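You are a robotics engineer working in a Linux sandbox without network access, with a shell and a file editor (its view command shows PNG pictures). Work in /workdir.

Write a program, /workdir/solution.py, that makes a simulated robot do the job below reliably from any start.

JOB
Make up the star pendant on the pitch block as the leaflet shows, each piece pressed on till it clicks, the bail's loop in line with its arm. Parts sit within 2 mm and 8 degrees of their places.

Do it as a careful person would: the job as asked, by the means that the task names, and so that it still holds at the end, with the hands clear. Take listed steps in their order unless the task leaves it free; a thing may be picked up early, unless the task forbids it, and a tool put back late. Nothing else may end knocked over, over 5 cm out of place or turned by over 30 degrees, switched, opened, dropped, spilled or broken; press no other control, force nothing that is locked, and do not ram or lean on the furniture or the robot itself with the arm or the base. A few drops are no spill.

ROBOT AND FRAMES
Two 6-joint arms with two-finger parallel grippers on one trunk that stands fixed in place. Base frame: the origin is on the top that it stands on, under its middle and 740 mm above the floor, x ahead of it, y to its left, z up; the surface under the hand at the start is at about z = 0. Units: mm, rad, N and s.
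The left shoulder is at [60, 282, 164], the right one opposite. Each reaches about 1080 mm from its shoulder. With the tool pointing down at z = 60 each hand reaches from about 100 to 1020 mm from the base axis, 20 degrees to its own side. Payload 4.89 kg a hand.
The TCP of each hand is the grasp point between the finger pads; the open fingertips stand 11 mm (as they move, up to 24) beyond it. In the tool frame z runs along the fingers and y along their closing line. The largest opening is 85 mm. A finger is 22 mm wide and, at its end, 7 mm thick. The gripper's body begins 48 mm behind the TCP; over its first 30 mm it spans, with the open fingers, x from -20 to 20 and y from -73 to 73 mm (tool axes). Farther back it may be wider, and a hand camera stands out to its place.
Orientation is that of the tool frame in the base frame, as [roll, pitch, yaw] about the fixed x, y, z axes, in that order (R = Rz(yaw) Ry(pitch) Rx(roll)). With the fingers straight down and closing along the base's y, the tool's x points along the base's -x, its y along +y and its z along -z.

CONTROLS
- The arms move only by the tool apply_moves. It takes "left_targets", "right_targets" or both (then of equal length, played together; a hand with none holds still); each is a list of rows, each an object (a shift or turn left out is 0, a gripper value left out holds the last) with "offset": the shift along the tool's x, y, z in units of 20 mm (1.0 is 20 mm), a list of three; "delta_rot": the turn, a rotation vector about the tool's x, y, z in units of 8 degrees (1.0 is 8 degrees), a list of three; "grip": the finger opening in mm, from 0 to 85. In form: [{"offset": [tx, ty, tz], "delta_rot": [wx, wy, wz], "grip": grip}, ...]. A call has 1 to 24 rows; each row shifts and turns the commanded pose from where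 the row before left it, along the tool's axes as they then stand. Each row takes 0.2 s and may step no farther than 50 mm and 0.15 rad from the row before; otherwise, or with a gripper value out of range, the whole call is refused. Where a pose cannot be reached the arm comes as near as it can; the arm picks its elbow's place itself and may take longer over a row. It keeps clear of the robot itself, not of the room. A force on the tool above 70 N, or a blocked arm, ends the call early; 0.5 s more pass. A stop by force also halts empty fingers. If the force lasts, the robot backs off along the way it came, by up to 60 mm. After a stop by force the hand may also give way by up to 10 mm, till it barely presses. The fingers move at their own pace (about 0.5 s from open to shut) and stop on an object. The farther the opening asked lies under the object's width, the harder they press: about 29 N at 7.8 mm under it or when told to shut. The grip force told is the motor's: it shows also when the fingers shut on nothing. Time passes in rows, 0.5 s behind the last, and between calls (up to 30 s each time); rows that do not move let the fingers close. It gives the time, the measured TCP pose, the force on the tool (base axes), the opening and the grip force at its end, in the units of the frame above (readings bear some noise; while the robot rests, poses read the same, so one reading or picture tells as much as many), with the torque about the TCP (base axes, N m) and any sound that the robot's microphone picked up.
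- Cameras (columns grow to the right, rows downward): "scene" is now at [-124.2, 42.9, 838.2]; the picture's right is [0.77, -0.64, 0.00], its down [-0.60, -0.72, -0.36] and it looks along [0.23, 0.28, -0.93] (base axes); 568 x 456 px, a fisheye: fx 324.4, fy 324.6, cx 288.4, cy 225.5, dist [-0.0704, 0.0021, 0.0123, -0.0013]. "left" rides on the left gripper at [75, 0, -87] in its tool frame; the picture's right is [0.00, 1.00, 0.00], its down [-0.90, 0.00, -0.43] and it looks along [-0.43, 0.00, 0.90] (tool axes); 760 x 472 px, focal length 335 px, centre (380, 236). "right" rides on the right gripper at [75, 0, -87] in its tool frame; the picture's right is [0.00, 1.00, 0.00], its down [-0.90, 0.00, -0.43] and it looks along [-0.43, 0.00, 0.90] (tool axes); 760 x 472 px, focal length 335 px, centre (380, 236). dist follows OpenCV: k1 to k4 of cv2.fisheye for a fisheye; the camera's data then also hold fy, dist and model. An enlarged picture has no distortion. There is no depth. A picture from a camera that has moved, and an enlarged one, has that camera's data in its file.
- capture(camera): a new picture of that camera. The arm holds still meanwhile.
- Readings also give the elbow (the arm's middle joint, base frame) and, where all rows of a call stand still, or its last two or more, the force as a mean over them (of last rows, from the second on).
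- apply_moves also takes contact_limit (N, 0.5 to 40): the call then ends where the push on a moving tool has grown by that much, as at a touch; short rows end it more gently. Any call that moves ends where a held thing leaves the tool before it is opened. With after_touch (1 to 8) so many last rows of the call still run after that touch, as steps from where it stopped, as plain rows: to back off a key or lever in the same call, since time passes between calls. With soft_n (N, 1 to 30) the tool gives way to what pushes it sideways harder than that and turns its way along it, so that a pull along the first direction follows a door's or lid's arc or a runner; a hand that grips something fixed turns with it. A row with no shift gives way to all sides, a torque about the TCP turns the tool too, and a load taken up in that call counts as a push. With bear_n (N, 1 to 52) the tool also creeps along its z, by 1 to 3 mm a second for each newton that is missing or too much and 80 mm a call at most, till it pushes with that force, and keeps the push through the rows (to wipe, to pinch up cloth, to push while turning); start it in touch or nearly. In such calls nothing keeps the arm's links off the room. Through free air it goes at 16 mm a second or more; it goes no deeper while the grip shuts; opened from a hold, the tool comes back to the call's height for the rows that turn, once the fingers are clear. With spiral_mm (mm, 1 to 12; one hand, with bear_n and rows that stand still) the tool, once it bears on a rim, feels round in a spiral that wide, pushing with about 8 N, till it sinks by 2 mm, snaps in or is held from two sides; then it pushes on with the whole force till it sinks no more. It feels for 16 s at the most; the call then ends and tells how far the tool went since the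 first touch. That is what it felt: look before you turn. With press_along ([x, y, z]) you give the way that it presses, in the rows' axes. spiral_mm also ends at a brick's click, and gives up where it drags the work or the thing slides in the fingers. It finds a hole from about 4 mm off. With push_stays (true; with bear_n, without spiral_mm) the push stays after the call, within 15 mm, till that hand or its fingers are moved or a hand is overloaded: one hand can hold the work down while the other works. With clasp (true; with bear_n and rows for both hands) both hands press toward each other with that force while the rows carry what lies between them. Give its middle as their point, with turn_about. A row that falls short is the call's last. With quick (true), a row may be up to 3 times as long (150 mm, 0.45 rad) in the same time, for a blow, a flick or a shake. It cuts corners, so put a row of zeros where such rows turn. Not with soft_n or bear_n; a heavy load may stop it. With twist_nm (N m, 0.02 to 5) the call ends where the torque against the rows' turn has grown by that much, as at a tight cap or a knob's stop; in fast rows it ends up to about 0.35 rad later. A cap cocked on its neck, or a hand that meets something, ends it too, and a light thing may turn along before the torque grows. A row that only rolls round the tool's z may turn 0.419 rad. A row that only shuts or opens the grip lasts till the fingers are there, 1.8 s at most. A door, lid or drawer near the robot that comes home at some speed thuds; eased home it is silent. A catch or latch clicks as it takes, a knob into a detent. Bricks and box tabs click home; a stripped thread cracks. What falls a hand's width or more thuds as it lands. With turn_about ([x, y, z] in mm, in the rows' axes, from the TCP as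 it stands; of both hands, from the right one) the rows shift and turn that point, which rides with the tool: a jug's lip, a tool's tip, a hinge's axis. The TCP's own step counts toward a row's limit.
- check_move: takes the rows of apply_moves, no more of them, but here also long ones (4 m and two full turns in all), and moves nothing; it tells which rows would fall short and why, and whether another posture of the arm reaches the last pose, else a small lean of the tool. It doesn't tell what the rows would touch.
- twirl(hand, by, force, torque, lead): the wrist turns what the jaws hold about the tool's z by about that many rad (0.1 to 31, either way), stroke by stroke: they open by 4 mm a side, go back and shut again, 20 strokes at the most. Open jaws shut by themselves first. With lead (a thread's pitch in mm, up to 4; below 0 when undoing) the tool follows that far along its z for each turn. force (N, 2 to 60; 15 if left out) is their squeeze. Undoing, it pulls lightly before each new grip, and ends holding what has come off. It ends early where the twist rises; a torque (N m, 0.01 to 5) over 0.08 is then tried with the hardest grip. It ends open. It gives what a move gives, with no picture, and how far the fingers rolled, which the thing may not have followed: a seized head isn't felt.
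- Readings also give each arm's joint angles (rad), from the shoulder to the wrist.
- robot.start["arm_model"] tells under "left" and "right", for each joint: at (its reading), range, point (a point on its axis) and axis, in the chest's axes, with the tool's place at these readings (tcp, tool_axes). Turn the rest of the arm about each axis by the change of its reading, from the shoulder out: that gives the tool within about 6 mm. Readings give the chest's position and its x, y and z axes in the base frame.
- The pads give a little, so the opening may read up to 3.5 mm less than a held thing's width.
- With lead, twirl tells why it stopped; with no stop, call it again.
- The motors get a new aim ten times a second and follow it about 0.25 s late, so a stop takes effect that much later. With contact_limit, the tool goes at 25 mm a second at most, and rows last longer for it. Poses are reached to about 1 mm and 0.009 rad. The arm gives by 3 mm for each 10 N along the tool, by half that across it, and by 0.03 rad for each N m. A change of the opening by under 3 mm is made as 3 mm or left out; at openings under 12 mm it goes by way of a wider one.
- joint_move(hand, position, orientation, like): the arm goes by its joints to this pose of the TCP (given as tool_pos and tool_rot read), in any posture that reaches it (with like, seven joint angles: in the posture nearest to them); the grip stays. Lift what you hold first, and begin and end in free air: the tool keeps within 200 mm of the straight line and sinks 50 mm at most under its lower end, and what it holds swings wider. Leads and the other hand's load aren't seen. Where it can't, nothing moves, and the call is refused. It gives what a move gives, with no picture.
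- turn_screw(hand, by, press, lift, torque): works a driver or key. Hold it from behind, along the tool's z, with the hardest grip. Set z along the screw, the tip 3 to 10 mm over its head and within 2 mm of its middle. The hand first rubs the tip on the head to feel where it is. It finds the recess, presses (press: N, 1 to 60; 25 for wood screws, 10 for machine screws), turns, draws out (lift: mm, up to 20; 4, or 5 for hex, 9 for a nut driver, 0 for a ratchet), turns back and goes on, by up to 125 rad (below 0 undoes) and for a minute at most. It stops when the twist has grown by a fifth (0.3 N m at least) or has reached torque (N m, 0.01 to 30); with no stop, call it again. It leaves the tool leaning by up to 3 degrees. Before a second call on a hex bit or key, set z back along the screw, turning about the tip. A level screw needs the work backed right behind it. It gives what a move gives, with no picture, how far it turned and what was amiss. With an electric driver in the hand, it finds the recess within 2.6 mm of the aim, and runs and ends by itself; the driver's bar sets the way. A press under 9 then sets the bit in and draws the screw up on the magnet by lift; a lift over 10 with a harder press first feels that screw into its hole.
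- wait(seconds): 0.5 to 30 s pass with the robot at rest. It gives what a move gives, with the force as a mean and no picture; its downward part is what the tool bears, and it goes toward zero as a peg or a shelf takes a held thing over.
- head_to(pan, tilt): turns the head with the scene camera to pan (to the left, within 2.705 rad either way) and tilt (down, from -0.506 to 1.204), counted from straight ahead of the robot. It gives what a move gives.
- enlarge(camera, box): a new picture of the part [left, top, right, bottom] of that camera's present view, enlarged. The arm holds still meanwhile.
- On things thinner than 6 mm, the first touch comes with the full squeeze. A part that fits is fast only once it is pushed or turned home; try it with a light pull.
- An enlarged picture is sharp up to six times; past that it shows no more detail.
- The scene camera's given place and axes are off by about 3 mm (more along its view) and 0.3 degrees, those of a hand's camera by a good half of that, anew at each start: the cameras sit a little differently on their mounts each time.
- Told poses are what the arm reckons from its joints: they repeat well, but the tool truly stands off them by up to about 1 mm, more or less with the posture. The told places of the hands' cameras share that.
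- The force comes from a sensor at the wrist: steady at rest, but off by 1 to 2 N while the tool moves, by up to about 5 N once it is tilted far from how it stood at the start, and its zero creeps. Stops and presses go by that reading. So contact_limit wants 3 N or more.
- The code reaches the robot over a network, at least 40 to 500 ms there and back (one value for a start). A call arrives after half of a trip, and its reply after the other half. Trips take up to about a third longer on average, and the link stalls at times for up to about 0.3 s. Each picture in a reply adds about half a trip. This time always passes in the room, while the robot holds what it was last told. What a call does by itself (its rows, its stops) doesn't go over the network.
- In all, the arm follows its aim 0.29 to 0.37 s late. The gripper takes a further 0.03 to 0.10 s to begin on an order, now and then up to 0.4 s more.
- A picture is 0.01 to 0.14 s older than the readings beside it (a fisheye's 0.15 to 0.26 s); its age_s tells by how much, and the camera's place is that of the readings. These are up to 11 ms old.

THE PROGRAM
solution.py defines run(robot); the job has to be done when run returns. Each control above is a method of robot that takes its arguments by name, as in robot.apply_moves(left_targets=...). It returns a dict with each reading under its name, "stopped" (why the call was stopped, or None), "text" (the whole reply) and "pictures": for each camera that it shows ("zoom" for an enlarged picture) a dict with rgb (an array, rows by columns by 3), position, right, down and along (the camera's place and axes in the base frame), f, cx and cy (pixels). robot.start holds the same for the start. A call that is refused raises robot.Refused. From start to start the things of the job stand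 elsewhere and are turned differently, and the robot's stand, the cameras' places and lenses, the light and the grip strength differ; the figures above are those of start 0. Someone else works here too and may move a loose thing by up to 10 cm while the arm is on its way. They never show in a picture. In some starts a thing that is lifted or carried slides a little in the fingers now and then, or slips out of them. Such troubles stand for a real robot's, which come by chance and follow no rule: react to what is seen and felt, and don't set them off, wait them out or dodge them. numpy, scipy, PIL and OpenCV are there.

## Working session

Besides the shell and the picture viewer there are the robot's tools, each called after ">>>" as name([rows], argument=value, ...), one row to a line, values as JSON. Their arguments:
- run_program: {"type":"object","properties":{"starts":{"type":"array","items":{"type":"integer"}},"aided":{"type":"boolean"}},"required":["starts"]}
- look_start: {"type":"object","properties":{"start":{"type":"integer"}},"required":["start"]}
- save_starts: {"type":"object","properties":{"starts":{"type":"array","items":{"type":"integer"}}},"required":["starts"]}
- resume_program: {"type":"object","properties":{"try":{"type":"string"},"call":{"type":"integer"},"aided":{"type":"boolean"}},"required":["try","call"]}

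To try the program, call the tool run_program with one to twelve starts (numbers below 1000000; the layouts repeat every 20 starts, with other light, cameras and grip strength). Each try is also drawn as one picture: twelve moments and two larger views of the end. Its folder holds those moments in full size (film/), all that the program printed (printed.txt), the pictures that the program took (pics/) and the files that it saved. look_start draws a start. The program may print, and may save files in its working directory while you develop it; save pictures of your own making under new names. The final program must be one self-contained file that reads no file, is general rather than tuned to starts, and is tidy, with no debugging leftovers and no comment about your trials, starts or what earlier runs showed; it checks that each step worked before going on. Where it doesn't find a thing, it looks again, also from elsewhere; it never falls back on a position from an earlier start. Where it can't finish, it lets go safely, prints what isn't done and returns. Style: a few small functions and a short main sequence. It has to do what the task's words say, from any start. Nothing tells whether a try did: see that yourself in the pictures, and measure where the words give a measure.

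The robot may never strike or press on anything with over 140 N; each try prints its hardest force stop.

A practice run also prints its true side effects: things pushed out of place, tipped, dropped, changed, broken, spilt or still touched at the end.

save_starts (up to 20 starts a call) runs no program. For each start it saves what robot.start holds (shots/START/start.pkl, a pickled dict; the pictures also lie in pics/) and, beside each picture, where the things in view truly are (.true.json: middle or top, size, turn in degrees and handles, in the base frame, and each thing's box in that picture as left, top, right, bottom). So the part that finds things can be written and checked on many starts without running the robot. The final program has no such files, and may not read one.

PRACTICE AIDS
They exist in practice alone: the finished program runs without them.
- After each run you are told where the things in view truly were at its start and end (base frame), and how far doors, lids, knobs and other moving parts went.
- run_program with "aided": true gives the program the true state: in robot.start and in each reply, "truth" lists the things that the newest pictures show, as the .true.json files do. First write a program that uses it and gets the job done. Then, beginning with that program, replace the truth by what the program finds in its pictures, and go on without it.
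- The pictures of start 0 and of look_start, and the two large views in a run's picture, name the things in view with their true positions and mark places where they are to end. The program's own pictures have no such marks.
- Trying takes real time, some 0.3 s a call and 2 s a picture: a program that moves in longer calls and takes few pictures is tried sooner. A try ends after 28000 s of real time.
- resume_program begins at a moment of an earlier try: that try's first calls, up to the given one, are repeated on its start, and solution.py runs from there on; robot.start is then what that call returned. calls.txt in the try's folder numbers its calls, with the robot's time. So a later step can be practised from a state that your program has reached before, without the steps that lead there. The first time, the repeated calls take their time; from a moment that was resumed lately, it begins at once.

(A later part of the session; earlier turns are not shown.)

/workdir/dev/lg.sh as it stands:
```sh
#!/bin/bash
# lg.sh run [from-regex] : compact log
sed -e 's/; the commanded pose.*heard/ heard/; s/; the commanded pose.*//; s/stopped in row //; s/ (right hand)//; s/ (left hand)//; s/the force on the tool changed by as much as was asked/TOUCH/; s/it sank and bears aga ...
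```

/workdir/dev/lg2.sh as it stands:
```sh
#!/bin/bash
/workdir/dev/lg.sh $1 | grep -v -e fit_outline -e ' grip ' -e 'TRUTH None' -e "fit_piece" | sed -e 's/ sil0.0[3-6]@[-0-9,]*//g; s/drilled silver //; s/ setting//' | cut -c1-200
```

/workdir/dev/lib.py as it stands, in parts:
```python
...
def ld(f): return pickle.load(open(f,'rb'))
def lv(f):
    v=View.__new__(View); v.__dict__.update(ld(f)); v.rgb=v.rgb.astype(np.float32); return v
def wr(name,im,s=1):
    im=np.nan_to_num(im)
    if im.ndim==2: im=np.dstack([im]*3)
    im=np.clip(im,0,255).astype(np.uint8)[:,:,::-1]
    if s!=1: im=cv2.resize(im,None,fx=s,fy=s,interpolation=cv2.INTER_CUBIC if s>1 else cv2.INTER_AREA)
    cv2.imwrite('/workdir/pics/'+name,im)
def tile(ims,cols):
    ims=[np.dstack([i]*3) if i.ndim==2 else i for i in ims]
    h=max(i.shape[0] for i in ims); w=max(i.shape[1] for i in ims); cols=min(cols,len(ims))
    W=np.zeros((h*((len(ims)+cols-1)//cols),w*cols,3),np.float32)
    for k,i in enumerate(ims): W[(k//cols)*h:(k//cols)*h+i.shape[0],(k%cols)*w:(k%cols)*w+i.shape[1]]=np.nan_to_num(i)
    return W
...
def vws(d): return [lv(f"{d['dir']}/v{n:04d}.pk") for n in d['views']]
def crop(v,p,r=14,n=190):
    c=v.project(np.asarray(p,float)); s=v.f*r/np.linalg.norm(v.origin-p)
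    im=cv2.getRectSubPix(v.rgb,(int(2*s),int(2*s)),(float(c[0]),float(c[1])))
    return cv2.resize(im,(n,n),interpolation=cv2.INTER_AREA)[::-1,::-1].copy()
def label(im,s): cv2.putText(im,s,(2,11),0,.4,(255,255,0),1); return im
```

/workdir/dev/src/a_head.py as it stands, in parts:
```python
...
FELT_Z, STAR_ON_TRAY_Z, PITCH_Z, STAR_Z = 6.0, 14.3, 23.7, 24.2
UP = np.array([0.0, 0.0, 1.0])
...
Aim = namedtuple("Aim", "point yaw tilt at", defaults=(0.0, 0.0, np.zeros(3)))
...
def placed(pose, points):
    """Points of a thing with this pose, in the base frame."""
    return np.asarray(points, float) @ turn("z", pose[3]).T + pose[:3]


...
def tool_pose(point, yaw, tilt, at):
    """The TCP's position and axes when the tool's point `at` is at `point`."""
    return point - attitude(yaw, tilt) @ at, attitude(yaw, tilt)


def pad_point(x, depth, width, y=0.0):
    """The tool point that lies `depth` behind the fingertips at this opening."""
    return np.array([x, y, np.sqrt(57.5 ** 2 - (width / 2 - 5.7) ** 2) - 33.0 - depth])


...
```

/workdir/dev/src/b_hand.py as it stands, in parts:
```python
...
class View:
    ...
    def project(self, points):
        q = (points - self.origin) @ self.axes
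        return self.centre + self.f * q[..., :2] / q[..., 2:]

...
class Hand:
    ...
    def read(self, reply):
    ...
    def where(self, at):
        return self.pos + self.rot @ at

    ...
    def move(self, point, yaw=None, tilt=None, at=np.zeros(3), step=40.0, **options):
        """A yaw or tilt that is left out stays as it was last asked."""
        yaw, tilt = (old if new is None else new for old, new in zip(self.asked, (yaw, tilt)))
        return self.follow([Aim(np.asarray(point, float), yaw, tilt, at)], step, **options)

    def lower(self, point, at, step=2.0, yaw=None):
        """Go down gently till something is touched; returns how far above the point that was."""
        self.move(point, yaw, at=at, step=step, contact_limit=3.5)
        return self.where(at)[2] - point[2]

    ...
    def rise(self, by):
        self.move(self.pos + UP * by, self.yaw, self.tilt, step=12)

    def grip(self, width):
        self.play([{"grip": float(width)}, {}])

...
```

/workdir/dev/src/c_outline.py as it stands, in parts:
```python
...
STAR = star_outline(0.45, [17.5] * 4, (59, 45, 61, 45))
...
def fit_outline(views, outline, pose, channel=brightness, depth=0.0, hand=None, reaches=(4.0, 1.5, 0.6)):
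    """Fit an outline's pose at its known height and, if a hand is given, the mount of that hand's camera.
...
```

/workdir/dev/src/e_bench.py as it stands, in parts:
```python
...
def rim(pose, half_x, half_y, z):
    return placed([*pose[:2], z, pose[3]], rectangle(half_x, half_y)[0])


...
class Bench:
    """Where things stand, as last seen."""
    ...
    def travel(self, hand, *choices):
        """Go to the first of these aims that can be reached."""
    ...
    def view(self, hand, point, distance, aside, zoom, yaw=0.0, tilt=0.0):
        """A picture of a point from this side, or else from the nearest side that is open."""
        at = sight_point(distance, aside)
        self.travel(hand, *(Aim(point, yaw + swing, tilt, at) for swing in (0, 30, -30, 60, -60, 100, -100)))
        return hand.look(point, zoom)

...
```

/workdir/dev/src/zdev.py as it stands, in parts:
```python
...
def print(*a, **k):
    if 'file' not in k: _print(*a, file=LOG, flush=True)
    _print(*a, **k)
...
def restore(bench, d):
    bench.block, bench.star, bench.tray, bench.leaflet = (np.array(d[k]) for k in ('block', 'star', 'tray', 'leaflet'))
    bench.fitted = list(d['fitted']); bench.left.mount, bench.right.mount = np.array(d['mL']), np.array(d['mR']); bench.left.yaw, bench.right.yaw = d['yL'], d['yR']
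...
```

View /workdir/pics/w.png

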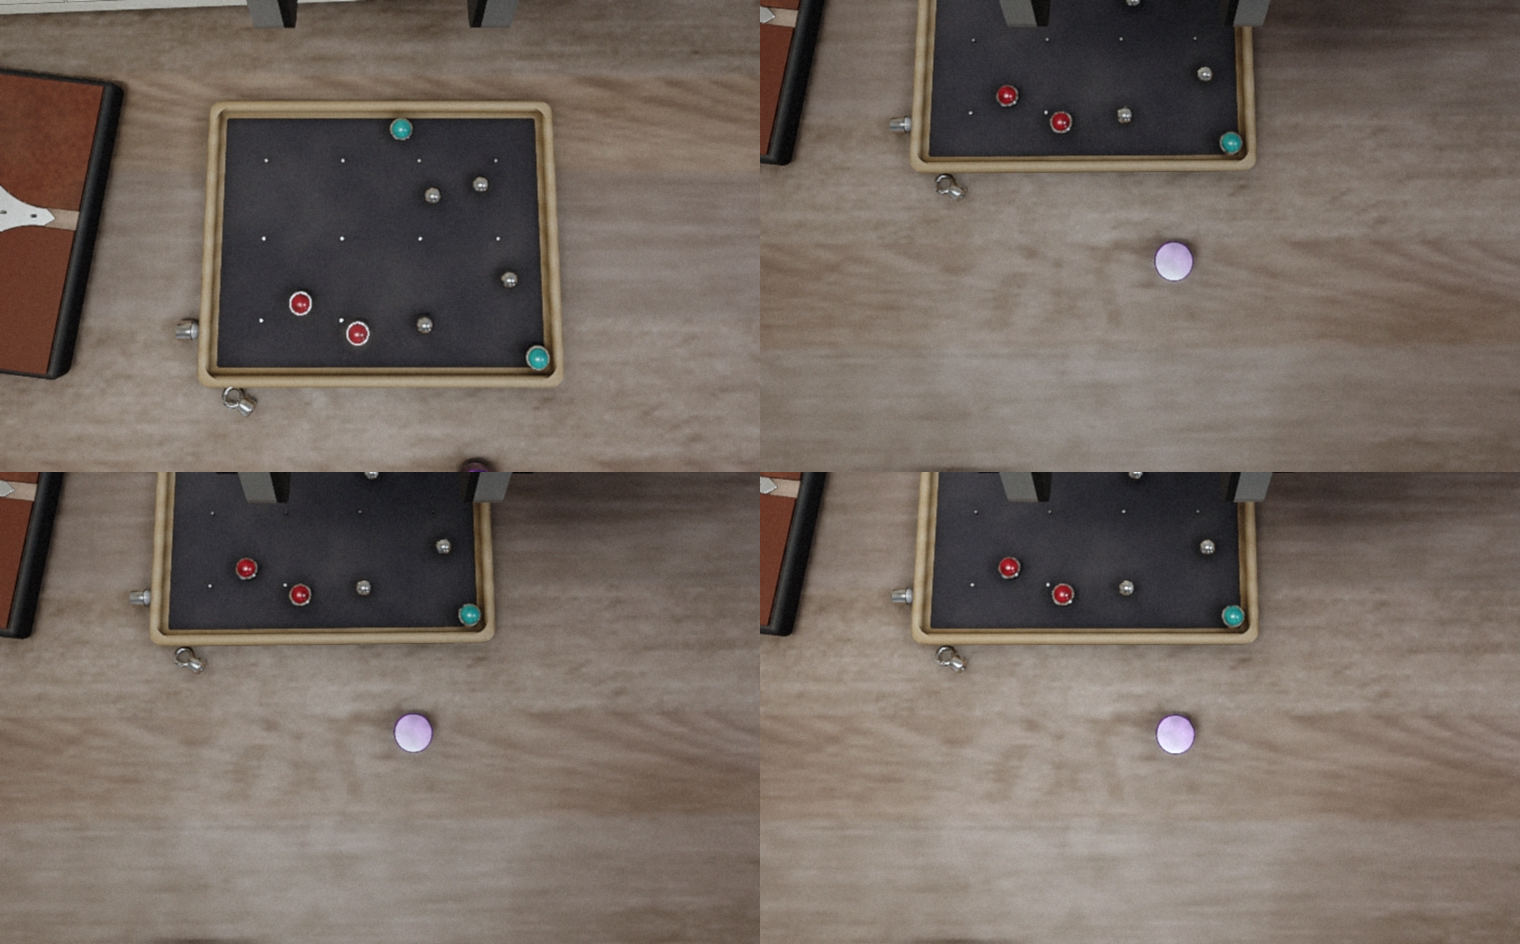

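```bash
cd /workdir/dev; ./lg2.sh 021_start206 | grep -n -i -e "force" -e "blocked" -e hardest | head -3; ./lg2.sh 021_start206 | grep -B22 -A14 -m1 -e "hardest" | cut -c1-180
```

```text
196: #579 r pos [259.9, -43.7, 77.5] F [-0.4, -0.3, 0.1] w 8.7 stops so far: 1, the hardest at 70 N
199: #581 r pos [352.8, -250.7, 75.5] F [-0.3, -0.2, 1.4] w 8.7 stops so far: 1, the hardest at 70 N
200: #582 r pos [379.9, -310.4, 75.1] F [-0.4, 0.7, 0.4] w 8.7 stops so far: 1, the hardest at 70 N
#507 scan [303.6 -74.22 6. ] sil0.41@261,-41 sil0.33@357,104 sil0.27@256,110 sil0.19@304,77 sil0.18@302,49 sil0.17@386,-175
#531 identify silver [ 385.94 -175.4 0. ] -> (ball, [ 385.79 -176.15 0. ], 0, 0) TRUTH ('ball', [386.0, -176.0, 4.0], -58.0, 0)
 choose -> ([ 385.79 -176.15 0. ], -45.01, 0, [ 2. 0. 26.1], 9.90)
#532 t777 pick (ball, [ 385.79 -176.15 0. ], 0, 0) ([ 385.79 -176.15 0. ], -45.01, 0, [ 2. 0. 26.1], 9.90)
 #537 r {'cl': 3.5} pos [387.3, -177.3, 25.5] F [-0.4, 0.0, 0.5] w 19.6 
#539 t792 press_on right ball (0, -56) [ 1.88 -0. 25.5 ]
 hover -> ([249.46 113.7 24.2 ], 175.50)
 HELD ball 12 [ 1.27 -0.41 0.01]
 #545 r {'cl': 3.5} pos [248.1, 113.9, 58.4] F [-0.7, 0.1, 1.9] w 9.5 
 #546 r {'cl': 3.5} pos [248.2, 114.1, 53.3] F [-0.5, 0.3, 0.9] w 9.5 12: TOUCH 
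 #547 r {'bear_n': 8} pos [247.6, 114.2, 50.3] F [-1.9, -0.6, 1.8] w 9.5 
 #548 r {'bear_n': np.float64(4.9)} pos [247.7, 114.4, 50.1] F [-4.3, -2.1, 4.0] w 9.5 
 #549 r {'bear_n': 8} pos [247.7, 114.1, 50.0] F [-3.0, 0.8, 8.0] w 9.5 
 #550 r {'bear_n': 16} pos [247.5, 114.1, 48.4] F [-1.3, -1.9, 13.2] w 9.2 heard: snap
 #551 r {'bear_n': np.float64(4.9)} pos [247.5, 114.1, 48.5] F [-1.4, -0.8, 3.4] w 9.2 
=== #553 t818 bail (0, 55.5)
#558 scan [303.44 -74.2 6. ] sil0.41@260,-42 sil0.34@357,104 sil0.28@273,114 sil0.16@302,49
#570 identify silver [260.39 -41.68 6. ] -> (bail, [258.04 -47.61 11.44], 69.00, 101) TRUTH ('bail', [261.0, -38.0, 9.0], 69.0, 101)
 choose -> None
 choose -> ([260.34 -44.18 10.67], 75.09, 0, [ 0. 0. 20.9], 11.94)
#571 t838 pick (bail, [258.04 -47.61 11.44], 69.00, 101) ([260.34 -44.18 10.67], 75.09, 0, [ 0. 0. 20.9], 11.94)
 #577 r {'cl': 3.5} pos [260.5, -44.0, 31.7] F [-0.6, -0.4, 0.5] w 22.4 
 #579 r pos [259.9, -43.7, 77.5] F [-0.4, -0.3, 0.1] w 8.7 stops so far: 1, the hardest at 70 N
#579 t857 carry_aside (bail, [258.04 -47.61 11.44], 69.00, 101) ([260.34 -44.18 10.67], 75.09, 0, [ 0.77 -0. 22.63], 11.94)
#579 t857 set_down right [ 0.77 -0. 22.63] 4.60 -140.00 0
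 #581 r pos [352.8, -250.7, 75.5] F [-0.3, -0.2, 1.4] w 8.7 stops so far: 1, the hardest at 70 N
 #582 r pos [379.9, -310.4, 75.1] F [-0.4, 0.7, 0.4] w 8.7 stops so far: 1, the hardest at 70 N
 #583 r pos [378.8, -310.5, 52.5] F [0.2, 0.5, 0.9] w 8.4 stops so far: 1, the hardest at 70 N
 #584 r pos [378.6, -310.5, 33.7] F [-0.3, -0.1, 1.0] w 8.4 stops so far: 1, the hardest at 70 N
 #585 r {'cl': 3.5} pos [378.6, -310.5, 27.5] F [-0.2, 0.2, 1.7] w 8.4 15: TOUCH stops so far: 1, the hardest at 70 N
 #587 r pos [378.6, -310.6, 67.1] F [0.4, 0.1, 0.5] w 20.4 stops so far: 1, the hardest at 70 N
 #588 r pos [379.7, -311.0, 102.7] F [0.0, 0.1, 0.0] w 20.4 stops so far: 1, the hardest at 70 N
 #591 r pos [431.7, -310.7, 297.1] F [-0.4, -0.2, 0.2] w 30.5 stops so far: 1, the hardest at 70 N
 #592 r pos [431.9, -310.7, 297.3] F [-0.6, 0.2, 0.7] w 30.5 stops so far: 1, the hardest at 70 N
#593 scan [ 380. -310. 0.] sil0.22@376,-306
 #596 r pos [451.2, -311.1, 79.3] F [0.4, 0.0, 0.8] w 30.5 stops so far: 1, the hardest at 70 N
 #600 r pos [369.6, -306.3, 79.2] F [0.5, 0.3, 1.0] w 30.5 stops so far: 1, the hardest at 70 N
```

```bash
cd /workdir/dev; for r in 200 213; do echo "######## $r"; ./lg2.sh 021_start$r | grep -B12 -A1 -e "Trying again" | grep -v -e " scan " -e "check:" | cut -c1-190; done
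```

```text
######## 200
 #114 r {'bear_n': 8} pos [316.4, 141.4, 56.2] F [0.1, -0.7, 7.7] w 20.3 
 #115 r {'bear_n': np.float64(3.4)} pos [316.4, 141.5, 56.3] F [0.7, -0.1, 3.6] w 20.3 
 #116 r {'bear_n': 8} pos [316.4, 141.5, 56.2] F [-0.2, -0.9, 7.8] w 20.3 
 #117 r {'bear_n': 16} pos [316.4, 141.5, 56.1] F [-1.2, -0.6, 14.3] w 20.3 
 #118 r {'bear_n': 24} pos [315.9, 141.6, 55.2] F [-2.4, -3.3, 23.5] w 20.3 heard: snap
 #119 r {'bear_n': np.float64(3.4)} pos [315.8, 141.5, 55.3] F [0.9, 3.0, 2.9] w 20.3 
=== #121 t192 garnet (0, 25)
#137 identify garnet [207.63 33.82 0. ] -> (garnet, [207.48 30.82 0. ], 0, 0) TRUTH ('garnet', [207.0, 31.0, 6.0], -179.0, 0)
 choose -> ([207.48 30.82 0. ], 52.38, 0, [ 2. 0. 26.5], 12.00)
#138 t207 pick (garnet, [207.48 30.82 0. ], 0, 0) ([207.48 30.82 0. ], 52.38, 0, [ 2. 0. 26.5], 12.00)
 #143 r {'cl': 3.5} pos [208.4, 32.1, 29.4] F [0.8, 0.2, 0.5] w 21.8 12: TOUCH 
Trying again: the fingers met something above the garnet
--
 #440 r {'bear_n': 8} pos [271.4, 139.2, 50.1] F [0.4, -0.9, 7.7] w 9.8 
 #441 r {'bear_n': 3} pos [271.4, 139.2, 50.2] F [0.8, 0.0, 3.1] w 9.8 
 #442 r {'bear_n': 8} pos [271.4, 139.3, 50.1] F [0.2, -1.0, 7.7] w 9.8 
 #443 r {'bear_n': 16} pos [271.1, 139.1, 49.0] F [-1.1, -0.4, 14.0] w 9.8 heard: snap
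 #444 r {'bear_n': 3} pos [271.1, 138.8, 49.0] F [0.8, 2.8, 3.1] w 9.8 
=== #446 t642 ball (0, 41)
#463 identify silver [303.14 -95.22 6. ] -> (ball, [302.89 -96.47 6. ], 0, 0) TRUTH ('ball', [303.0, -96.0, 10.0], -25.0, 0)
 choose -> ([302.89 -96.47 6. ], 37.51, 0, [ 2. 0. 26.1], 9.90)
#464 t662 pick (ball, [302.89 -96.47 6. ], 0, 0) ([302.89 -96.47 6. ], 37.51, 0, [ 2. 0. 26.1], 9.90)
 #469 r {'cl': 3.5} pos [304.6, -95.5, 33.1] F [0.8, 0.7, 0.4] w 19.5 
 #471 r pos [304.9, -95.5, 64.6] F [0.6, 0.4, -0.7] w 0.0 3: the held thing left the tool 
Trying again: the fingers did not get the ball
--
#666 identify silver [316.14 91.84 23.7 ] -> (ball, [316.39 100.44 23.7 ], 0, 0) TRUTH ('ball', [316.0, 101.0, 28.0], -110.0, 0)
#690 identify silver [294.91 -60.09 6. ] -> (bail, [296.89 -56.3 11.44], 240.00, 101) TRUTH ('bail', [292.0, -65.0, 9.0], -165.0, 101)
#702 identify silver [ 218.21 -120.81 0. ] -> (ball, [ 217.81 -121.36 0. ], 0, 0) TRUTH ('ball', [218.0, -121.0, 4.0], -137.0, 0)
 choose -> ([ 217.81 -121.36 0. ], 180.10, 0, [ 4. 0. 26.1], 9.90)
#703 t988 pick (ball, [ 217.81 -121.36 0. ], 0, 0) ([ 217.81 -121.36 0. ], 180.10, 0, [ 4. 0. 26.1], 9.90)
 #708 r {'cl': 3.5} pos [213.6, -121.9, 26.2] F [0.7, 0.5, -0.1] w 19.5 
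Trying again: the fingers did not get the ball
######## 213
 #113 r {'cl': 3.5} pos [270.6, 122.9, 56.3] F [-0.2, 0.5, 0.9] w 20.0 
 #114 r {'bear_n': 8} pos [270.8, 123.2, 56.1] F [-0.7, -0.5, 7.4] w 20.0 
 #115 r {'bear_n': np.float64(3.6)} pos [270.3, 123.2, 56.2] F [0.9, 0.7, 3.0] w 20.0 
 #116 r {'bear_n': 8} pos [270.7, 122.9, 56.1] F [-1.0, 1.1, 7.6] w 20.0 
 #117 r {'bear_n': 16} pos [270.7, 123.2, 55.0] F [0.3, -2.0, 13.2] w 20.0 heard: snap
 #118 r {'bear_n': np.float64(3.6)} pos [270.7, 123.3, 55.0] F [0.2, -0.6, 3.5] w 20.0 
=== #120 t198 garnet (0, 25)
#136 identify garnet [159.37 12.86 0. ] -> (garnet, [158.92 11.01 0. ], 0, 0) TRUTH ('garnet', [159.0, 11.0, 6.0], 47.0, 0)
 choose -> ([158.92 11.01 0. ], 89.94, 0, [ 2. 0. 26.5], 12.00)
#137 t214 pick (garnet, [158.92 11.01 0. ], 0, 0) ([158.92 11.01 0. ], 89.94, 0, [ 2. 0. 26.5], 12.00)
 #142 r {'cl': 3.5} pos [158.6, 12.8, 31.1] F [-0.2, 1.1, 1.1] w 19.2 12: TOUCH 
Trying again: the fingers met something above the garnet
```

```bash
cd /workdir/dev; grep -A12 "#571 t838" ../runs/021_start206/log.txt | cut -c1-330; grep -A10 "#138 t207" ../runs/021_start200/log.txt | cut -c1-230;  grep -A12 "#703 t988" ../runs/021_start200/log.txt | cut -c1-230; cat > w3.py <<'E'
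from lib import *
ims=[]
for pat in sys.argv[1:]:
    run,n=pat.split(':')
    d=ld(f'/workdir/runs/{run}/id{int(n):04d}.pk'); d['dir']=f'/workdir/runs/{run}'
    vs=vws(d)
    row=[label(crop(v,d['point']+UP*5,24,330),pat) for v in vs]
    ims+=row+[row[0]*0]*(3-len(row))
wr('w.png',tile(ims,3 if len(sys.argv)<5 else 6))
E
python3 w3.py 021_start206:570 021_start200:137 021_start213:136 021_start200:702
```

```text
#571 t838 pick (bail, [258.04 -47.61  11.44], 69.00, 101) ([260.34 -44.18  10.67], 75.09, 0, [ 0.   0.  20.9], 11.94)
    #572 r  grip 22 pos [262.1, -34.8, 85.1] F [-0.5, -0.6, 1.0] w 22.4  
    #577 r {'contact_limit': 3.5}  pos [260.5, -44.0, 31.7] F [-0.6, -0.4, 0.5] w 22.4  
    #578 r  grip 0 pos [260.2, -43.3, 33.3] F [-0.7, -0.7, 4.3] w 8.7 1: the force on the tool passed its limit at 70 N (the readings are from after the stop) stops so far: 1, the hardest at 70 N
    #579 r   pos [259.9, -43.7, 77.5] F [-0.4, -0.3, 0.1] w 8.7  stops so far: 1, the hardest at 70 N
#579 t857 carry_aside (bail, [258.04 -47.61  11.44], 69.00, 101) ([260.34 -44.18  10.67], 75.09, 0, [ 0.77 -0.   22.63], 11.94)
#579 t857 set_down right [ 0.77 -0.   22.63] 4.60 -140.00 0
    #581 r   pos [352.8, -250.7, 75.5] F [-0.3, -0.2, 1.4] w 8.7  stops so far: 1, the hardest at 70 N
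    #582 r   pos [379.9, -310.4, 75.1] F [-0.4, 0.7, 0.4] w 8.7  stops so far: 1, the hardest at 70 N
    #583 r   pos [378.8, -310.5, 52.5] F [0.2, 0.5, 0.9] w 8.4  stops so far: 1, the hardest at 70 N
    #584 r   pos [378.6, -310.5, 33.7] F [-0.3, -0.1, 1.0] w 8.4  stops so far: 1, the hardest at 70 N
    #585 r {'contact_limit': 3.5}  pos [378.6, -310.5, 27.5] F [-0.2, 0.2, 1.7] w 8.4 15: TOUCH stops so far: 1, the hardest at 70 N
    #586 r  grip 20 pos [378.5, -310.5, 27.4] F [-0.2, 0.4, 0.6] w 20.4  stops so far: 1, the hardest at 70 N
#138 t207 pick (garnet, [207.48  30.82   0.  ], 0, 0) ([207.48  30.82   0.  ], 52.38, 0, [ 2.   0.  26.5], 12.00)
    #139 r  grip 22 pos [208.0, 27.4, 78.8] F [0.5, 0.1, 0.0] w 21.8  
    #143 r {'contact_limit': 3.5}  pos [208.4, 32.1, 29.4] F [0.8, 0.2, 0.5] w 21.8 12: TOUCH 
Trying again: the fingers met something above the garnet
    #145 r  grip 30 pos [208.5, 32.2, 74.3] F [1.2, 0.4, -0.2] w 30.0  
  look v0148 x2.1
  fit_outline -> ([303.47 -74.     6.   -90.02], 1.00)
#148 scan [303.34 -73.85   6.  ] tur0.73@349,-79 tur0.72@304,-137 gar0.47@207,34 gar0.47@304,-10 sil0.33@295,-60 sil0.31@304,-95 sil0.22@317,82 sil0.14@386,-71 sil0.13@385,-113 sil0.08@218,-120 sil0.08@208,-65 sil0.05@372,15 sil0.
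  look v0152 x6.0
  look v0156 x6.0
  look v0160 x6.0
#703 t988 pick (ball, [ 217.81 -121.36    0.  ], 0, 0) ([ 217.81 -121.36    0.  ], 180.10, 0, [ 4.   0.  26.1], 9.90)
    #704 r  grip 20 pos [218.3, -127.7, 79.1] F [0.2, 0.0, -0.1] w 19.5  
    #708 r {'contact_limit': 3.5}  pos [213.6, -121.9, 26.2] F [0.7, 0.5, -0.1] w 19.5  
    #709 r  grip 0 pos [213.6, -121.9, 26.2] F [0.8, 0.2, -0.1] w 0.0  
Trying again: the fingers did not get the ball
    #711 r  grip 30 pos [213.7, -122.0, 70.4] F [1.6, 0.2, -1.3] w 30.0  
  look v0715 x2.1
  fit_outline -> ([303.5  -74.76   6.   -89.98], 1.00)
#715 scan [303.62 -75.09   6.  ] sil0.45@317,83 sil0.41@313,108 sil0.33@295,-60 sil0.10@199,-73 sil0.05@373,-164 sil0.04@267,-161 sil0.03@372,14
  look v0718 x2.1
#718 scan [ 363.5  -274.76    6.  ] tur0.68@445,-477 tur0.68@466,-480 tur0.65@392,-475 tur0.64@424,-476 tur0.45@371,-474 tur0.23@329,-472 sil0.04@372,-164
  look v0721 x2.1
#721 scan [303.5  125.24   6.  ] sil0.41@315,325 sil0.41@317,87 sil0.41@365,145 sil0.39@291,324 sil0.33@294,-61 sil0.31@311,198 sil0.21@263,140 sil0.21@257,139 sil0.08@377,284 sil0.05@228,289 sil0.05@436,340 sil0.05@372,15 sil0.05
```

View /workdir/pics/w.png

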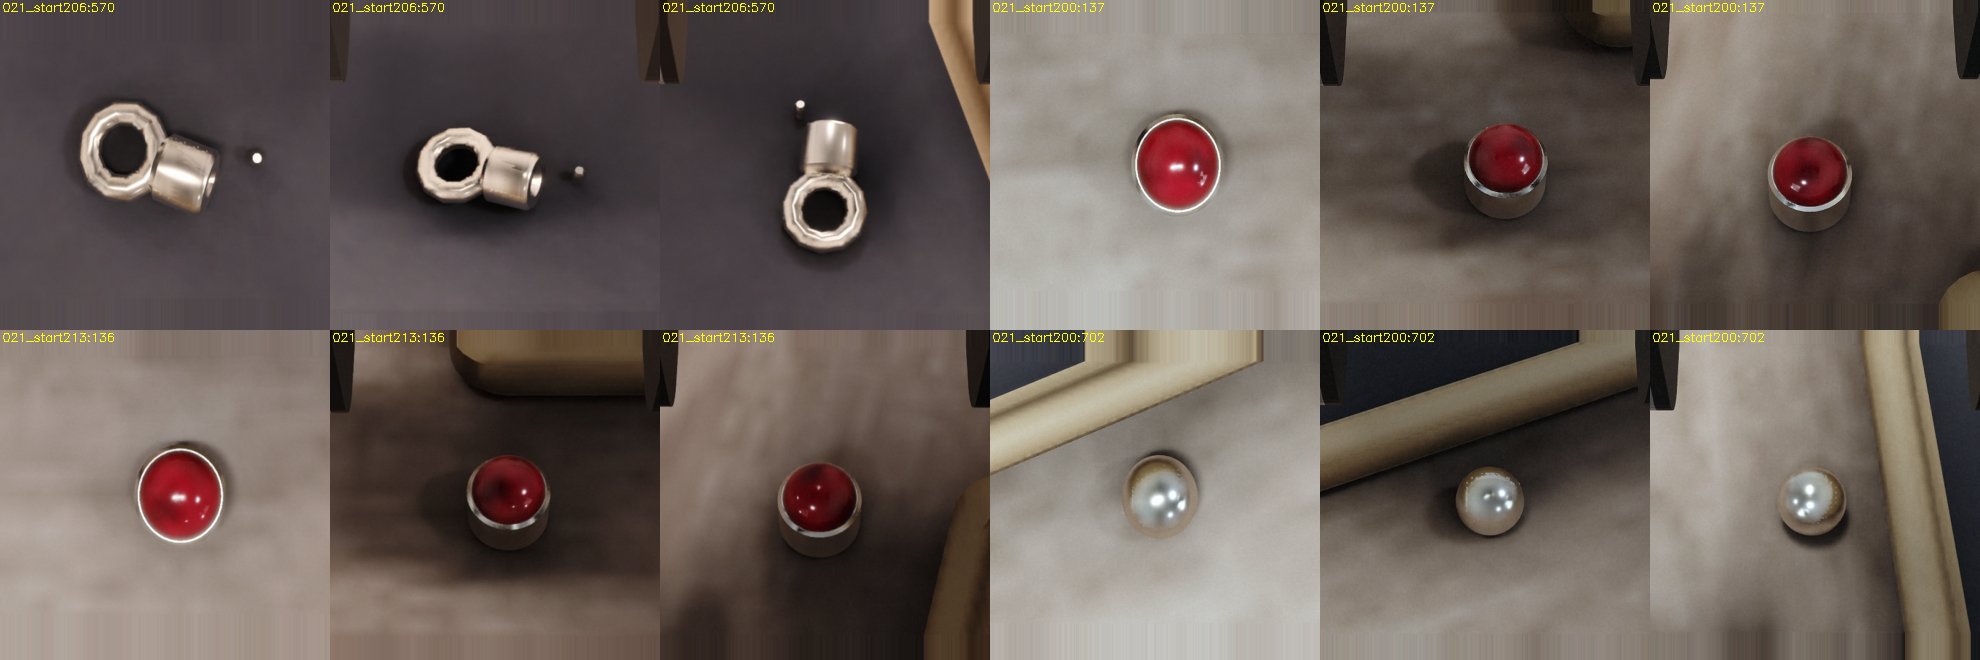

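```bash
cd /workdir/dev; ./lg2.sh 021_start200 | grep -A9 "Trying again: the fingers met" | grep -v " scan " | cut -c1-190;  ./lg2.sh 021_start213 | grep -A9 "Trying again: the fingers met" | grep -v " scan "| cut -c1-190; cat > w4.py <<'E'
from lib import *
ims=[]
for run,sn,base,yaw,w,vn in (('021_start200',125,[207.48,30.82,0],52.38,21.8,None),('021_start213',124,[158.92,11.01,0],89.94,19.2,None)):
    f=sorted(glob.glob(f'/workdir/runs/{run}/s01[23]*.pk'))[0]; s=ld(f); print(f,s['tray'],s['block'])
    v=lv(f.replace('/s0','/v0'))
    pos,rot=tool_pose(np.array(base),yaw,0,np.array([2,0,26.5]))
    im=v.rgb.copy()
    for sg in (1,-1):
        P=np.array([[x,sg*y,0] for x,y in ((-11,w/2),(11,w/2),(11,w/2+7.5),(-11,w/2+7.5))])@rot.T+pos; P[:,2]=13
        cv2.polylines(im,[np.int32(v.project(P)*16)],True,(255,255,0),1,cv2.LINE_AA,4)
    for more in (0,3,6):
        for p in v.project(rim(s['tray'],89+more,69+more,13)): 
            if 0<=p[0]<759 and 0<=p[1]<471: im[int(round(p[1])),int(round(p[0]))]=(0,255,0)
    v.rgb=im; ims.append(crop(v,np.array(base)+UP*6,40,600))
wr('w.png',tile(ims,2))
E
python3 w4.py
```

```text
Trying again: the fingers met something above the garnet
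#160 identify garnet [207.36 33.84 0. ] -> (garnet, [207.26 31.04 0. ], 0, 0) TRUTH ('garnet', [207.0, 31.0, 6.0], -179.0, 0)
 choose -> ([207.26 31.04 0. ], 59.98, 0, [ 2. 0. 26.5], 12.00)
#161 t234 pick (garnet, [207.26 31.04 0. ], 0, 0) ([207.26 31.04 0. ], 59.98, 0, [ 2. 0. 26.5], 12.00)
 #166 r {'cl': 3.5} pos [208.1, 32.7, 27.7] F [-0.8, 1.4, 3.0] w 21.8 
#168 t247 press_on right garnet (0, 25) [ 1.88 0. 27.4 ]
 hover -> ([338.87 142.14 24.2 ], 3.42)
 HELD garnet 31 [-0.38 -0.42 0. ]
 #173 r {'cl': 3.5} pos [340.6, 142.4, 60.8] F [0.6, -0.9, 0.5] w 12.1 
Trying again: the fingers met something above the garnet
#159 identify garnet [159.37 12.65 0. ] -> (garnet, [159.02 10.75 0. ], 0, 0) TRUTH ('garnet', [159.0, 11.0, 6.0], 47.0, 0)
 choose -> ([159.02 10.75 0. ], 157.42, 0, [ 2. 0. 26.5], 12.00)
#160 t244 pick (garnet, [159.02 10.75 0. ], 0, 0) ([159.02 10.75 0. ], 157.42, 0, [ 2. 0. 26.5], 12.00)
 #165 r {'cl': 3.5} pos [156.8, 11.7, 26.3] F [0.4, 0.8, 1.1] w 22.4 
#167 t258 press_on right garnet (0, 25) [ 2.41 0. 26.2 ]
 hover -> ([293.48 119.28 24.2 ], -8.91)
 HELD garnet 43 [-0.15 -0.28 -0. ]
 #173 r {'cl': 3.5} pos [295.8, 118.4, 59.7] F [0.3, 0.5, 0.8] w 11.6 
/workdir/runs/021_start200/s0125.pk [303.34 -73.85   6.   -90.12] [313.36 141.34  23.7  -86.82]
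/workdir/runs/021_start213/s0124.pk [253.31 -74.12   6.   -90.06] [268.4  123.14  23.7  -98.77]
```

View /workdir/pics/w.png

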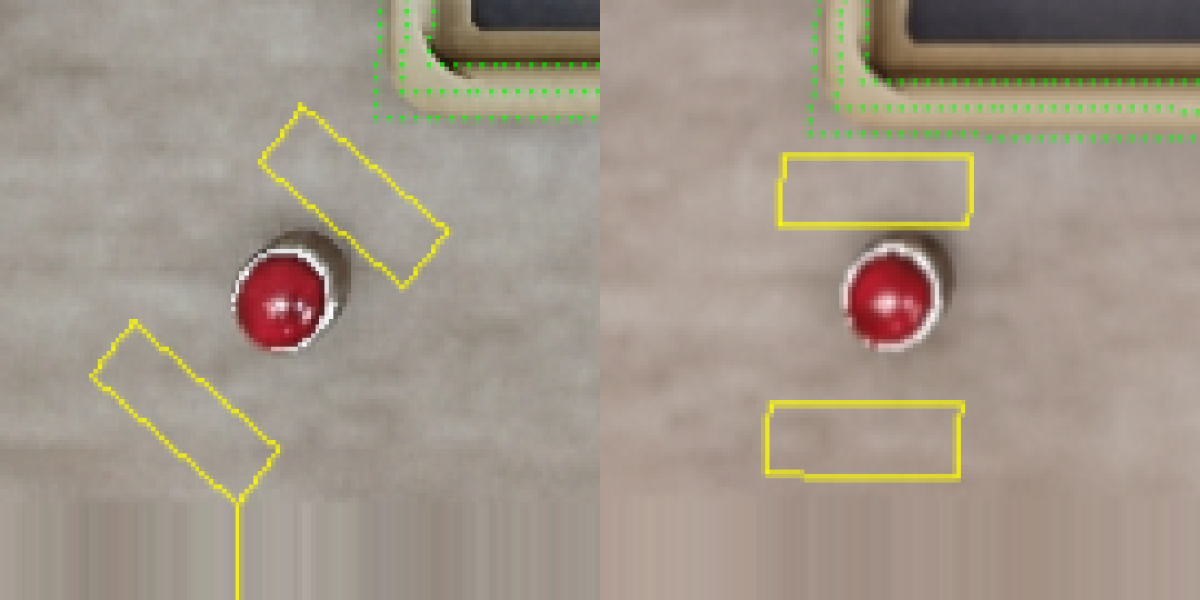

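```bash
cd /workdir/dev; cat e12.py state.py build.sh ed.py | cut -c1-260; python3 -c "
from lib import *
print(ld('/workdir/runs/021_start200/f0121.pk') if 0 else {k:v for k,v in ld('/workdir/runs/021_start200/f0121.pk').items() if k not in('spots','examined')})
for t in ld('/workdir/runs/021_start200/t0125.pk'): print(t)
"
```

```text
def main(robot):
    b = Bench(robot); restore(b, STATE); h = b.right; h.aim = (171.0, 0.0); h.yaw = 171.0; h.read(robot.start)
    h.grip(18); h.rise(30); h.grip(0)
    def rep(tag, r, p0):
        h.read(r); print(tag, 'd', (h.pos - p0).round(1), 'rot', r['right_tool_rot'], 'F', r['right_ft_force'], 'T', r['right_torque'], r['stopped'], 'SNAP' * ('snap' in r['text']))
    at = pad_point(6, -12.2, 0, 3.5)
    point, yaw = hover(b, h, (0, 25), at)
    z = lambda mm, lat=(0, 0, 0): {"offset": list(h.rot.T @ (np.array(lat) - UP * mm) / 20)}
    variants = [('b12', lambda: ([{}] * 8, dict(bear_n=12))), ('b24', lambda: ([{}] * 8, dict(bear_n=24))), ('b36', lambda: ([{}] * 12, dict(bear_n=36))),
        ('b36 soft1 still', lambda: ([{}] * 12, dict(bear_n=36, soft_n=1))), ('b36 soft2 z', lambda: ([z(0.1)] * 12, dict(bear_n=36, soft_n=2))),
        ('plain11', lambda: ([z(11 / 8)] * 8 + [{}] * 3, {})), ('plain11 soft1', lambda: ([z(11 / 8)] * 8 + [{}] * 3, dict(soft_n=1))),
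        ('plain11 comp', lambda: ([z(11 / 8, (-1.5 / 8, -2 / 8, 0))] * 8 + [{}] * 3, {})),
        ('b36 back', lambda: ([z(0, (-.3, -.4, 0))] * 5 + [{}] * 5, dict(bear_n=36))),
        ('spiral1', lambda: ([{}] * 4, dict(bear_n=36, spiral_mm=1)))]
    for tag, f in variants:
        h.move(point + UP * 10, yaw, at=at, step=8); h.move(point + UP * 8, yaw, at=at, step=8)
        h.lower(point - UP * 2, at, 1); p0 = h.pos.copy(); print('  touch', (h.where(at) - point).round(1))
        rows, opts = f()
        try: rep(tag, robot.apply_moves(right_targets=rows, **opts), p0)
        except robot.Refused as e: print(tag, 'refused', e)
        rep('   after', robot.wait(seconds=0.5), p0)
        h.rise(8)
    h.rise(20)
    P = h.pos.copy()
    for k in range(3):
        for tag, kw in (('slow cl', dict(step=0.7, contact_limit=3.5)), ('slow', dict(step=0.7)), ('fast', dict(step=8))):
            h.move(P + UP * 9); e0 = h.pos - P - UP * 9
            h.move(P, **kw); e1 = h.pos - P
            h.play([{}] * 3); e2 = h.pos - P
            h.move(P); e3 = h.pos - P
            h.move(P); print(tag, e0.round(1), e1.round(1), e2.round(1), e3.round(1), (h.pos - P).round(1))
    for k in range(6):
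        p = h.pos.copy(); h.play([{"offset": [0.015, 0, 0]}, {}]); print('step .3', (h.pos - p).round(1), (h.pos - P).round(1))
    for k in range(4):
        r = robot.enlarge(camera='right', box=[300, 200, 400, 262])['pictures']['zoom']
        A = np.column_stack([r['right'], r['down'], r['along']]); N = h.rot @ turn("y", -25.5) @ turn("z", 90)
        print('cam', (np.array(r['position']) - h.where(CAMERA_AT)).round(2), Rotation.from_matrix(A @ N.T).as_rotvec(degrees=True))
        h.move(h.pos + UP * 5, h.yaw + 45)
STATE = {'block': [268.485, 124.794, 23.7, -99.01], 'star': [268.485, 124.794, 24.2, -99.01], 'tray': [252.279, -73.968, 6.0, -90.14], 'leaflet': [397.059, 76.3, 0.0, -7.0], 'fitted': [('amethyst', 0, 0), ('garnet', 0, 25)], 'mL': [-0.824, -1.538, 2.857, 0.289
#!/bin/bash
cd /workdir/dev; cat src/[a-y]_*.py src/zdev.py "$@" > ../solution.py; python -m py_compile ../solution.py
def sub(f, a, b, n=1):
    f = '/workdir/dev/src/' + f; s = open(f).read(); assert s.count(a) >= 1, (f, a); open(f, 'w').write(s.replace(a, b) if n == 0 else s.replace(a, b, n))
def between(f, a, b, new):
    f = '/workdir/dev/src/' + f; s = open(f).read(); i = s.index(a); j = s.index(b, i) if b else len(s); open(f, 'w').write(s[:i] + new + s[j:])
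{'block': array([313.36, 141.34,  23.7 , -86.82]), 'star': array([313.36, 141.34,  24.2 , -86.82]), 'tray': array([302.99, -74.57,   6.  , -89.99]), 'leaflet': array([440.58, 165.22,   0.  ,   1.  ]), 'fitted': [('amethyst', 0, 0)], 'mL': array([-1.07, -1.68,  2.1 , -0.01, -0.2 ,  0.28]), 'mR': array([ 0.5 ,  0.3 , -0.2 , -0.06,  0.29,  0.02]), 'yL': np.float64(0.20566138325719407), 'yR': np.float64(0.2637784290866989)}
{'name': 'pitch block', 'centre': [312.0, 141.0, 12.0], 'size': [134.0, 156.0, 24.0], 'yaw': -87.0, 'tilt': 0, 'foot_top_z': [0.0, 24.0]}
{'name': 'big silver star', 'centre': [313.0, 141.0, 26.0], 'size': [102.0, 132.0, 8.0], 'yaw': -87.0, 'tilt': 0, 'foot_top_z': [22.0, 30.0]}
{'name': 'garnet setting', 'centre': [303.0, -12.0, 12.0], 'size': [12.0, 12.0, 12.0], 'yaw': -90.0, 'tilt': 0, 'foot_top_z': [6.0, 18.0]}
{'name': 'garnet setting', 'centre': [207.0, 31.0, 6.0], 'size': [12.0, 12.0, 12.0], 'yaw': -179.0, 'tilt': 0, 'foot_top_z': [0.0, 12.0]}
{'name': 'turquoise setting', 'centre': [349.0, -80.0, 12.0], 'size': [12.0, 12.0, 12.0], 'yaw': -174.0, 'tilt': 0, 'foot_top_z': [6.0, 18.0]}
{'name': 'turquoise setting', 'centre': [303.0, -138.0, 12.0], 'size': [12.0, 12.0, 12.0], 'yaw': -90.0, 'tilt': 0, 'foot_top_z': [6.0, 18.0]}
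{'name': 'moonstone setting', 'centre': [210.0, -65.0, 5.0], 'size': [10.0, 10.0, 12.0], 'yaw': -147.0, 'tilt': 90, 'foot_top_z': [0.0, 10.0]}
{'name': 'drilled silver ball', 'centre': [218.0, -121.0, 4.0], 'size': [10.0, 10.0, 9.0], 'yaw': -137.0, 'tilt': 0, 'foot_top_z': [0.0, 9.0]}
{'name': 'drilled silver ball', 'centre': [384.0, -114.0, 4.0], 'size': [10.0, 10.0, 9.0], 'yaw': 116.0, 'tilt': 0, 'foot_top_z': [0.0, 9.0]}
{'name': 'drilled silver ball', 'centre': [385.0, -72.0, 4.0], 'size': [10.0, 10.0, 9.0], 'yaw': -29.0, 'tilt': 0, 'foot_top_z': [0.0, 9.0]}
{'name': 'drilled silver ball', 'centre': [303.0, -96.0, 10.0], 'size': [10.0, 10.0, 9.0], 'yaw': -25.0, 'tilt': 0, 'foot_top_z': [6.0, 15.0]}
{'name': 'bail', 'centre': [292.0, -65.0, 9.0], 'size': [8.0, 15.0, 20.0], 'yaw': -121.0, 'tilt': 101, 'foot_top_z': [3.0, 16.0]}
{'name': 'stone tray', 'centre': [303.0, -75.0, 7.0], 'size': [190.0, 150.0, 13.0], 'yaw': -90.0, 'tilt': 0, 'foot_top_z': [0.0, 13.0]}
{'name': 'leaflet', 'centre': [535.0, 170.0, 133.0], 'size': [420.0, 193.0, 265.0], 'yaw': -89.0, 'tilt': 0, 'foot_top_z': [0.0, 265.0]}
```

```bash
cd /workdir/dev; cat > e13.py <<'E'


STATE = {'block': [313.36, 141.34, 23.7, -86.82], 'star': [313.36, 141.34, 24.2, -86.82], 'tray': [302.99, -74.57, 6.0, -89.99], 'leaflet': [440.58, 165.22, 0., 1.], 'fitted': [('amethyst', 0, 0)], 'mL': [-1.07, -1.68, 2.1, -0.01, -0.2, 0.28], 'mR': [0.5, 0.3, -0.2, -0.06, 0.29, 0.02], 'yL': 0.2, 'yR': 0.26}
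def main(robot):
    b = Bench(robot); restore(b, STATE); h = b.right; h.read(robot.start); h.asked = h.yaw, 0
    h.rise(30)
    for w in (16, 26):
        h.grip(w)
        for gap in (7.5, 8.5, 9.5, 10.5, 12, 13.5, 15, 17, 19, 22):
            v = b.view(h, b.block[:3], 200, 10, 1.7, 0, 10)
            b.star, sh = fit_outline([v], STAR, b.star); b.block = np.r_[b.star[:2], PITCH_Z, b.star[3]]
            p = placed(b.block, [0, -78, 0]); p[2] = 1.5
            at = pad_point(0, 0, h.width, -(h.width / 2 + gap)); yaw = b.block[3] + 180
            b.travel(h, Aim(p + UP * 40, yaw, 0, at)); h.move(p + UP * 25, at=at, step=8); f0 = h.force
            left = h.lower(p, at, 0.7)
            print(w, gap, 'above tip', round(22.5 - left, 1), 'F', h.force - f0, 'lat', (h.where(at) - p)[:2], b.block)
            h.rise(40)
        if w == 16: continue
    h.grip(16)
    for gap in (10.5, 11.5, 12.5, 14, 16):
        p = placed(b.block, [0, -78, 0]); p[2] = 1.5
        at = pad_point(-gap, 0, h.width); yaw = b.block[3] + 90
        b.travel(h, Aim(p + UP * 40, yaw, 0, at)); h.move(p + UP * 25, at=at, step=8); f0 = h.force
        left = h.lower(p, at, 0.7)
        print('side', gap, 'above tip', round(22.5 - left, 1), 'F', h.force - f0, 'lat', (h.where(at) - p)[:2])
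        h.rise(40)
E
./build.sh e13.py; sed -n 118,123p ../runs/021_start200/calls.txt
```

```text
118 187.5 s apply_moves
119 189.1 s apply_moves
120 190.5 s apply_moves
121 192.1 s apply_moves
122 193.3 s apply_moves
123 193.5 s check_move
```

>>> resume_program(try="021_start200", call=121)

```text
start 200: the program ran to its end; ended at 593 s after 198 calls; force stops 0; side effects: none; picture: runs/022_start200/film.png
truly, at the start (base frame, mm): pitch block middle [312.0, 141.0, 12.0], turned -87.0 degrees; big silver star middle [303.0, 343.0, 17.0], turned -91.0 degrees; drilled silver ball middle [384.0, -114.0, 4.0], turned 116.0 degrees; drilled silver ball middle [385.0, -72.0, 4.0], turned -29.0 degrees; leaflet middle [535.0, 170.0, 133.0], turned -89.0 degrees; plate tray middle [304.0, 343.0, 7.0], turned -91.0 degrees; stone tray middle [303.0, -75.0, 7.0], turned -90.0 degrees
truly, at the end (base frame, mm): pitch block middle [312.0, 141.0, 12.0], turned -87.0 degrees; big silver star middle [313.0, 141.0, 26.0], turned -87.0 degrees; amethyst middle [314.0, 141.0, 32.0], turned 46.0 degrees; garnet setting middle [303.0, -12.0, 12.0], turned -90.0 degrees; garnet setting middle [207.0, 31.0, 6.0], turned -179.0 degrees; turquoise setting middle [349.0, -80.0, 12.0], turned -174.0 degrees; drilled silver ball middle [385.0, -72.0, 4.0], turned -29.0 degrees; bail middle [292.0, -65.0, 9.0], turned -121.0 degrees; plate tray middle [304.0, 343.0, 7.0], turned -91.0 degrees; stone tray middle [303.0, -75.0, 7.0], turned -90.0 degrees; leaflet middle [535.0, 170.0, 133.0], turned -89.0 degrees
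16 7.5 above tip 4.5 F [0.  0.5 0.3] lat [ 0.34 -0.09] [313.84 141.08  23.7  -86.73]
16 8.5 above tip 4.9 F [ 0.  -0.2  1.2] lat [0.55 0.31] [313.75 141.    23.7  -86.67]
16 9.5 above tip 6.7 F [-0.1  0.7  0.5] lat [-0.24  0.2 ] [314.03 141.31  23.7  -86.65]
16 10.5 above tip 9.6 F [-0.1  0.3  0.6] lat [-0.38 -0.15] [313.88 141.21  23.7  -86.69]
16 12 above tip 10.2 F [-0.2 -0.2  0.9] lat [ 0.84 -0.73] [313.73 141.24  23.7  -86.71]
16 13.5 above tip 10.5 F [-0.5  0.6  0.6] lat [0.86 0.72] [313.83 141.2   23.7  -86.67]
16 15 above tip 15.4 F [-1.4 -0.4 -0.5] lat [-0.67 -0.35] [313.86 141.    23.7  -86.63]
16 17 above tip 23.4 F [-0.2 -0.3  0.3] lat [-0.23  1.48] [313.96 141.12  23.7  -86.66]
16 19 above tip 22.7 F [-0.3  0.1 -0.3] lat [-0.5   0.08] [314.05 141.12  23.7  -86.58]
16 22 above tip 22.8 F [0.2 0.9 0.1] lat [-0.49  0.88] [313.64 141.14  23.7  -86.66]
26 7.5 above tip 4.6 F [1.  0.2 0.2] lat [-0.01  0.04] [313.93 141.2   23.7  -86.72]
26 8.5 above tip 6.5 F [-0.4  0.4  1.2] lat [-0.34  0.25] [313.55 140.94  23.7  -86.64]
26 9.5 above tip 6.5 F [-0.2 -0.7 -0.2] lat [0.02 0.4 ] [313.87 141.13  23.7  -86.65]
26 10.5 above tip 9.4 F [-1.  -0.2  0.3] lat [-0.39 -0.23] [314.03 141.1   23.7  -86.7 ]
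26 12 above tip 10.4 F [-0.5  0.1  0.1] lat [-0.26 -0.38] [313.94 141.15  23.7  -86.6 ]
26 13.5 above tip 10.5 F [0.6 0.6 0.7] lat [0.27 0.05] [313.75 141.05  23.7  -86.72]
26 15 above tip 12.4 F [-0.6 -0.1 -0.6] lat [0.64 0.18] [313.64 141.13  23.7  -86.68]
26 17 above tip 23.2 F [-0.3 -0.4 -0.4] lat [-0.19 -0.32] [313.96 141.23  23.7  -86.62]
26 19 above tip 23.0 F [0.2 0.1 0.4] lat [-0.2   0.82] [313.94 140.78  23.7  -86.63]
26 22 above tip 24.1 F [-0.4  0.  -0.5] lat [0.25 0.65] [313.86 141.29  23.7  -86.66]
side 10.5 above tip 4.4 F [-0.2  0.1  0.3] lat [-0.03  0.44]
side 11.5 above tip 4.6 F [-0.1 -0.2  1.2] lat [0.44 0.39]
side 12.5 above tip 4.4 F [-0.3  0.4  0.4] lat [0.14 0.04]
side 14 above tip 22.9 F [ 0.4 -0.7  0.1] lat [ 0.14 -0.02]
side 16 above tip 23.3 F [-0.3  0.5 -0.1] lat [ 0.84 -0.75]
calls 198 sim 593s real 312s
```

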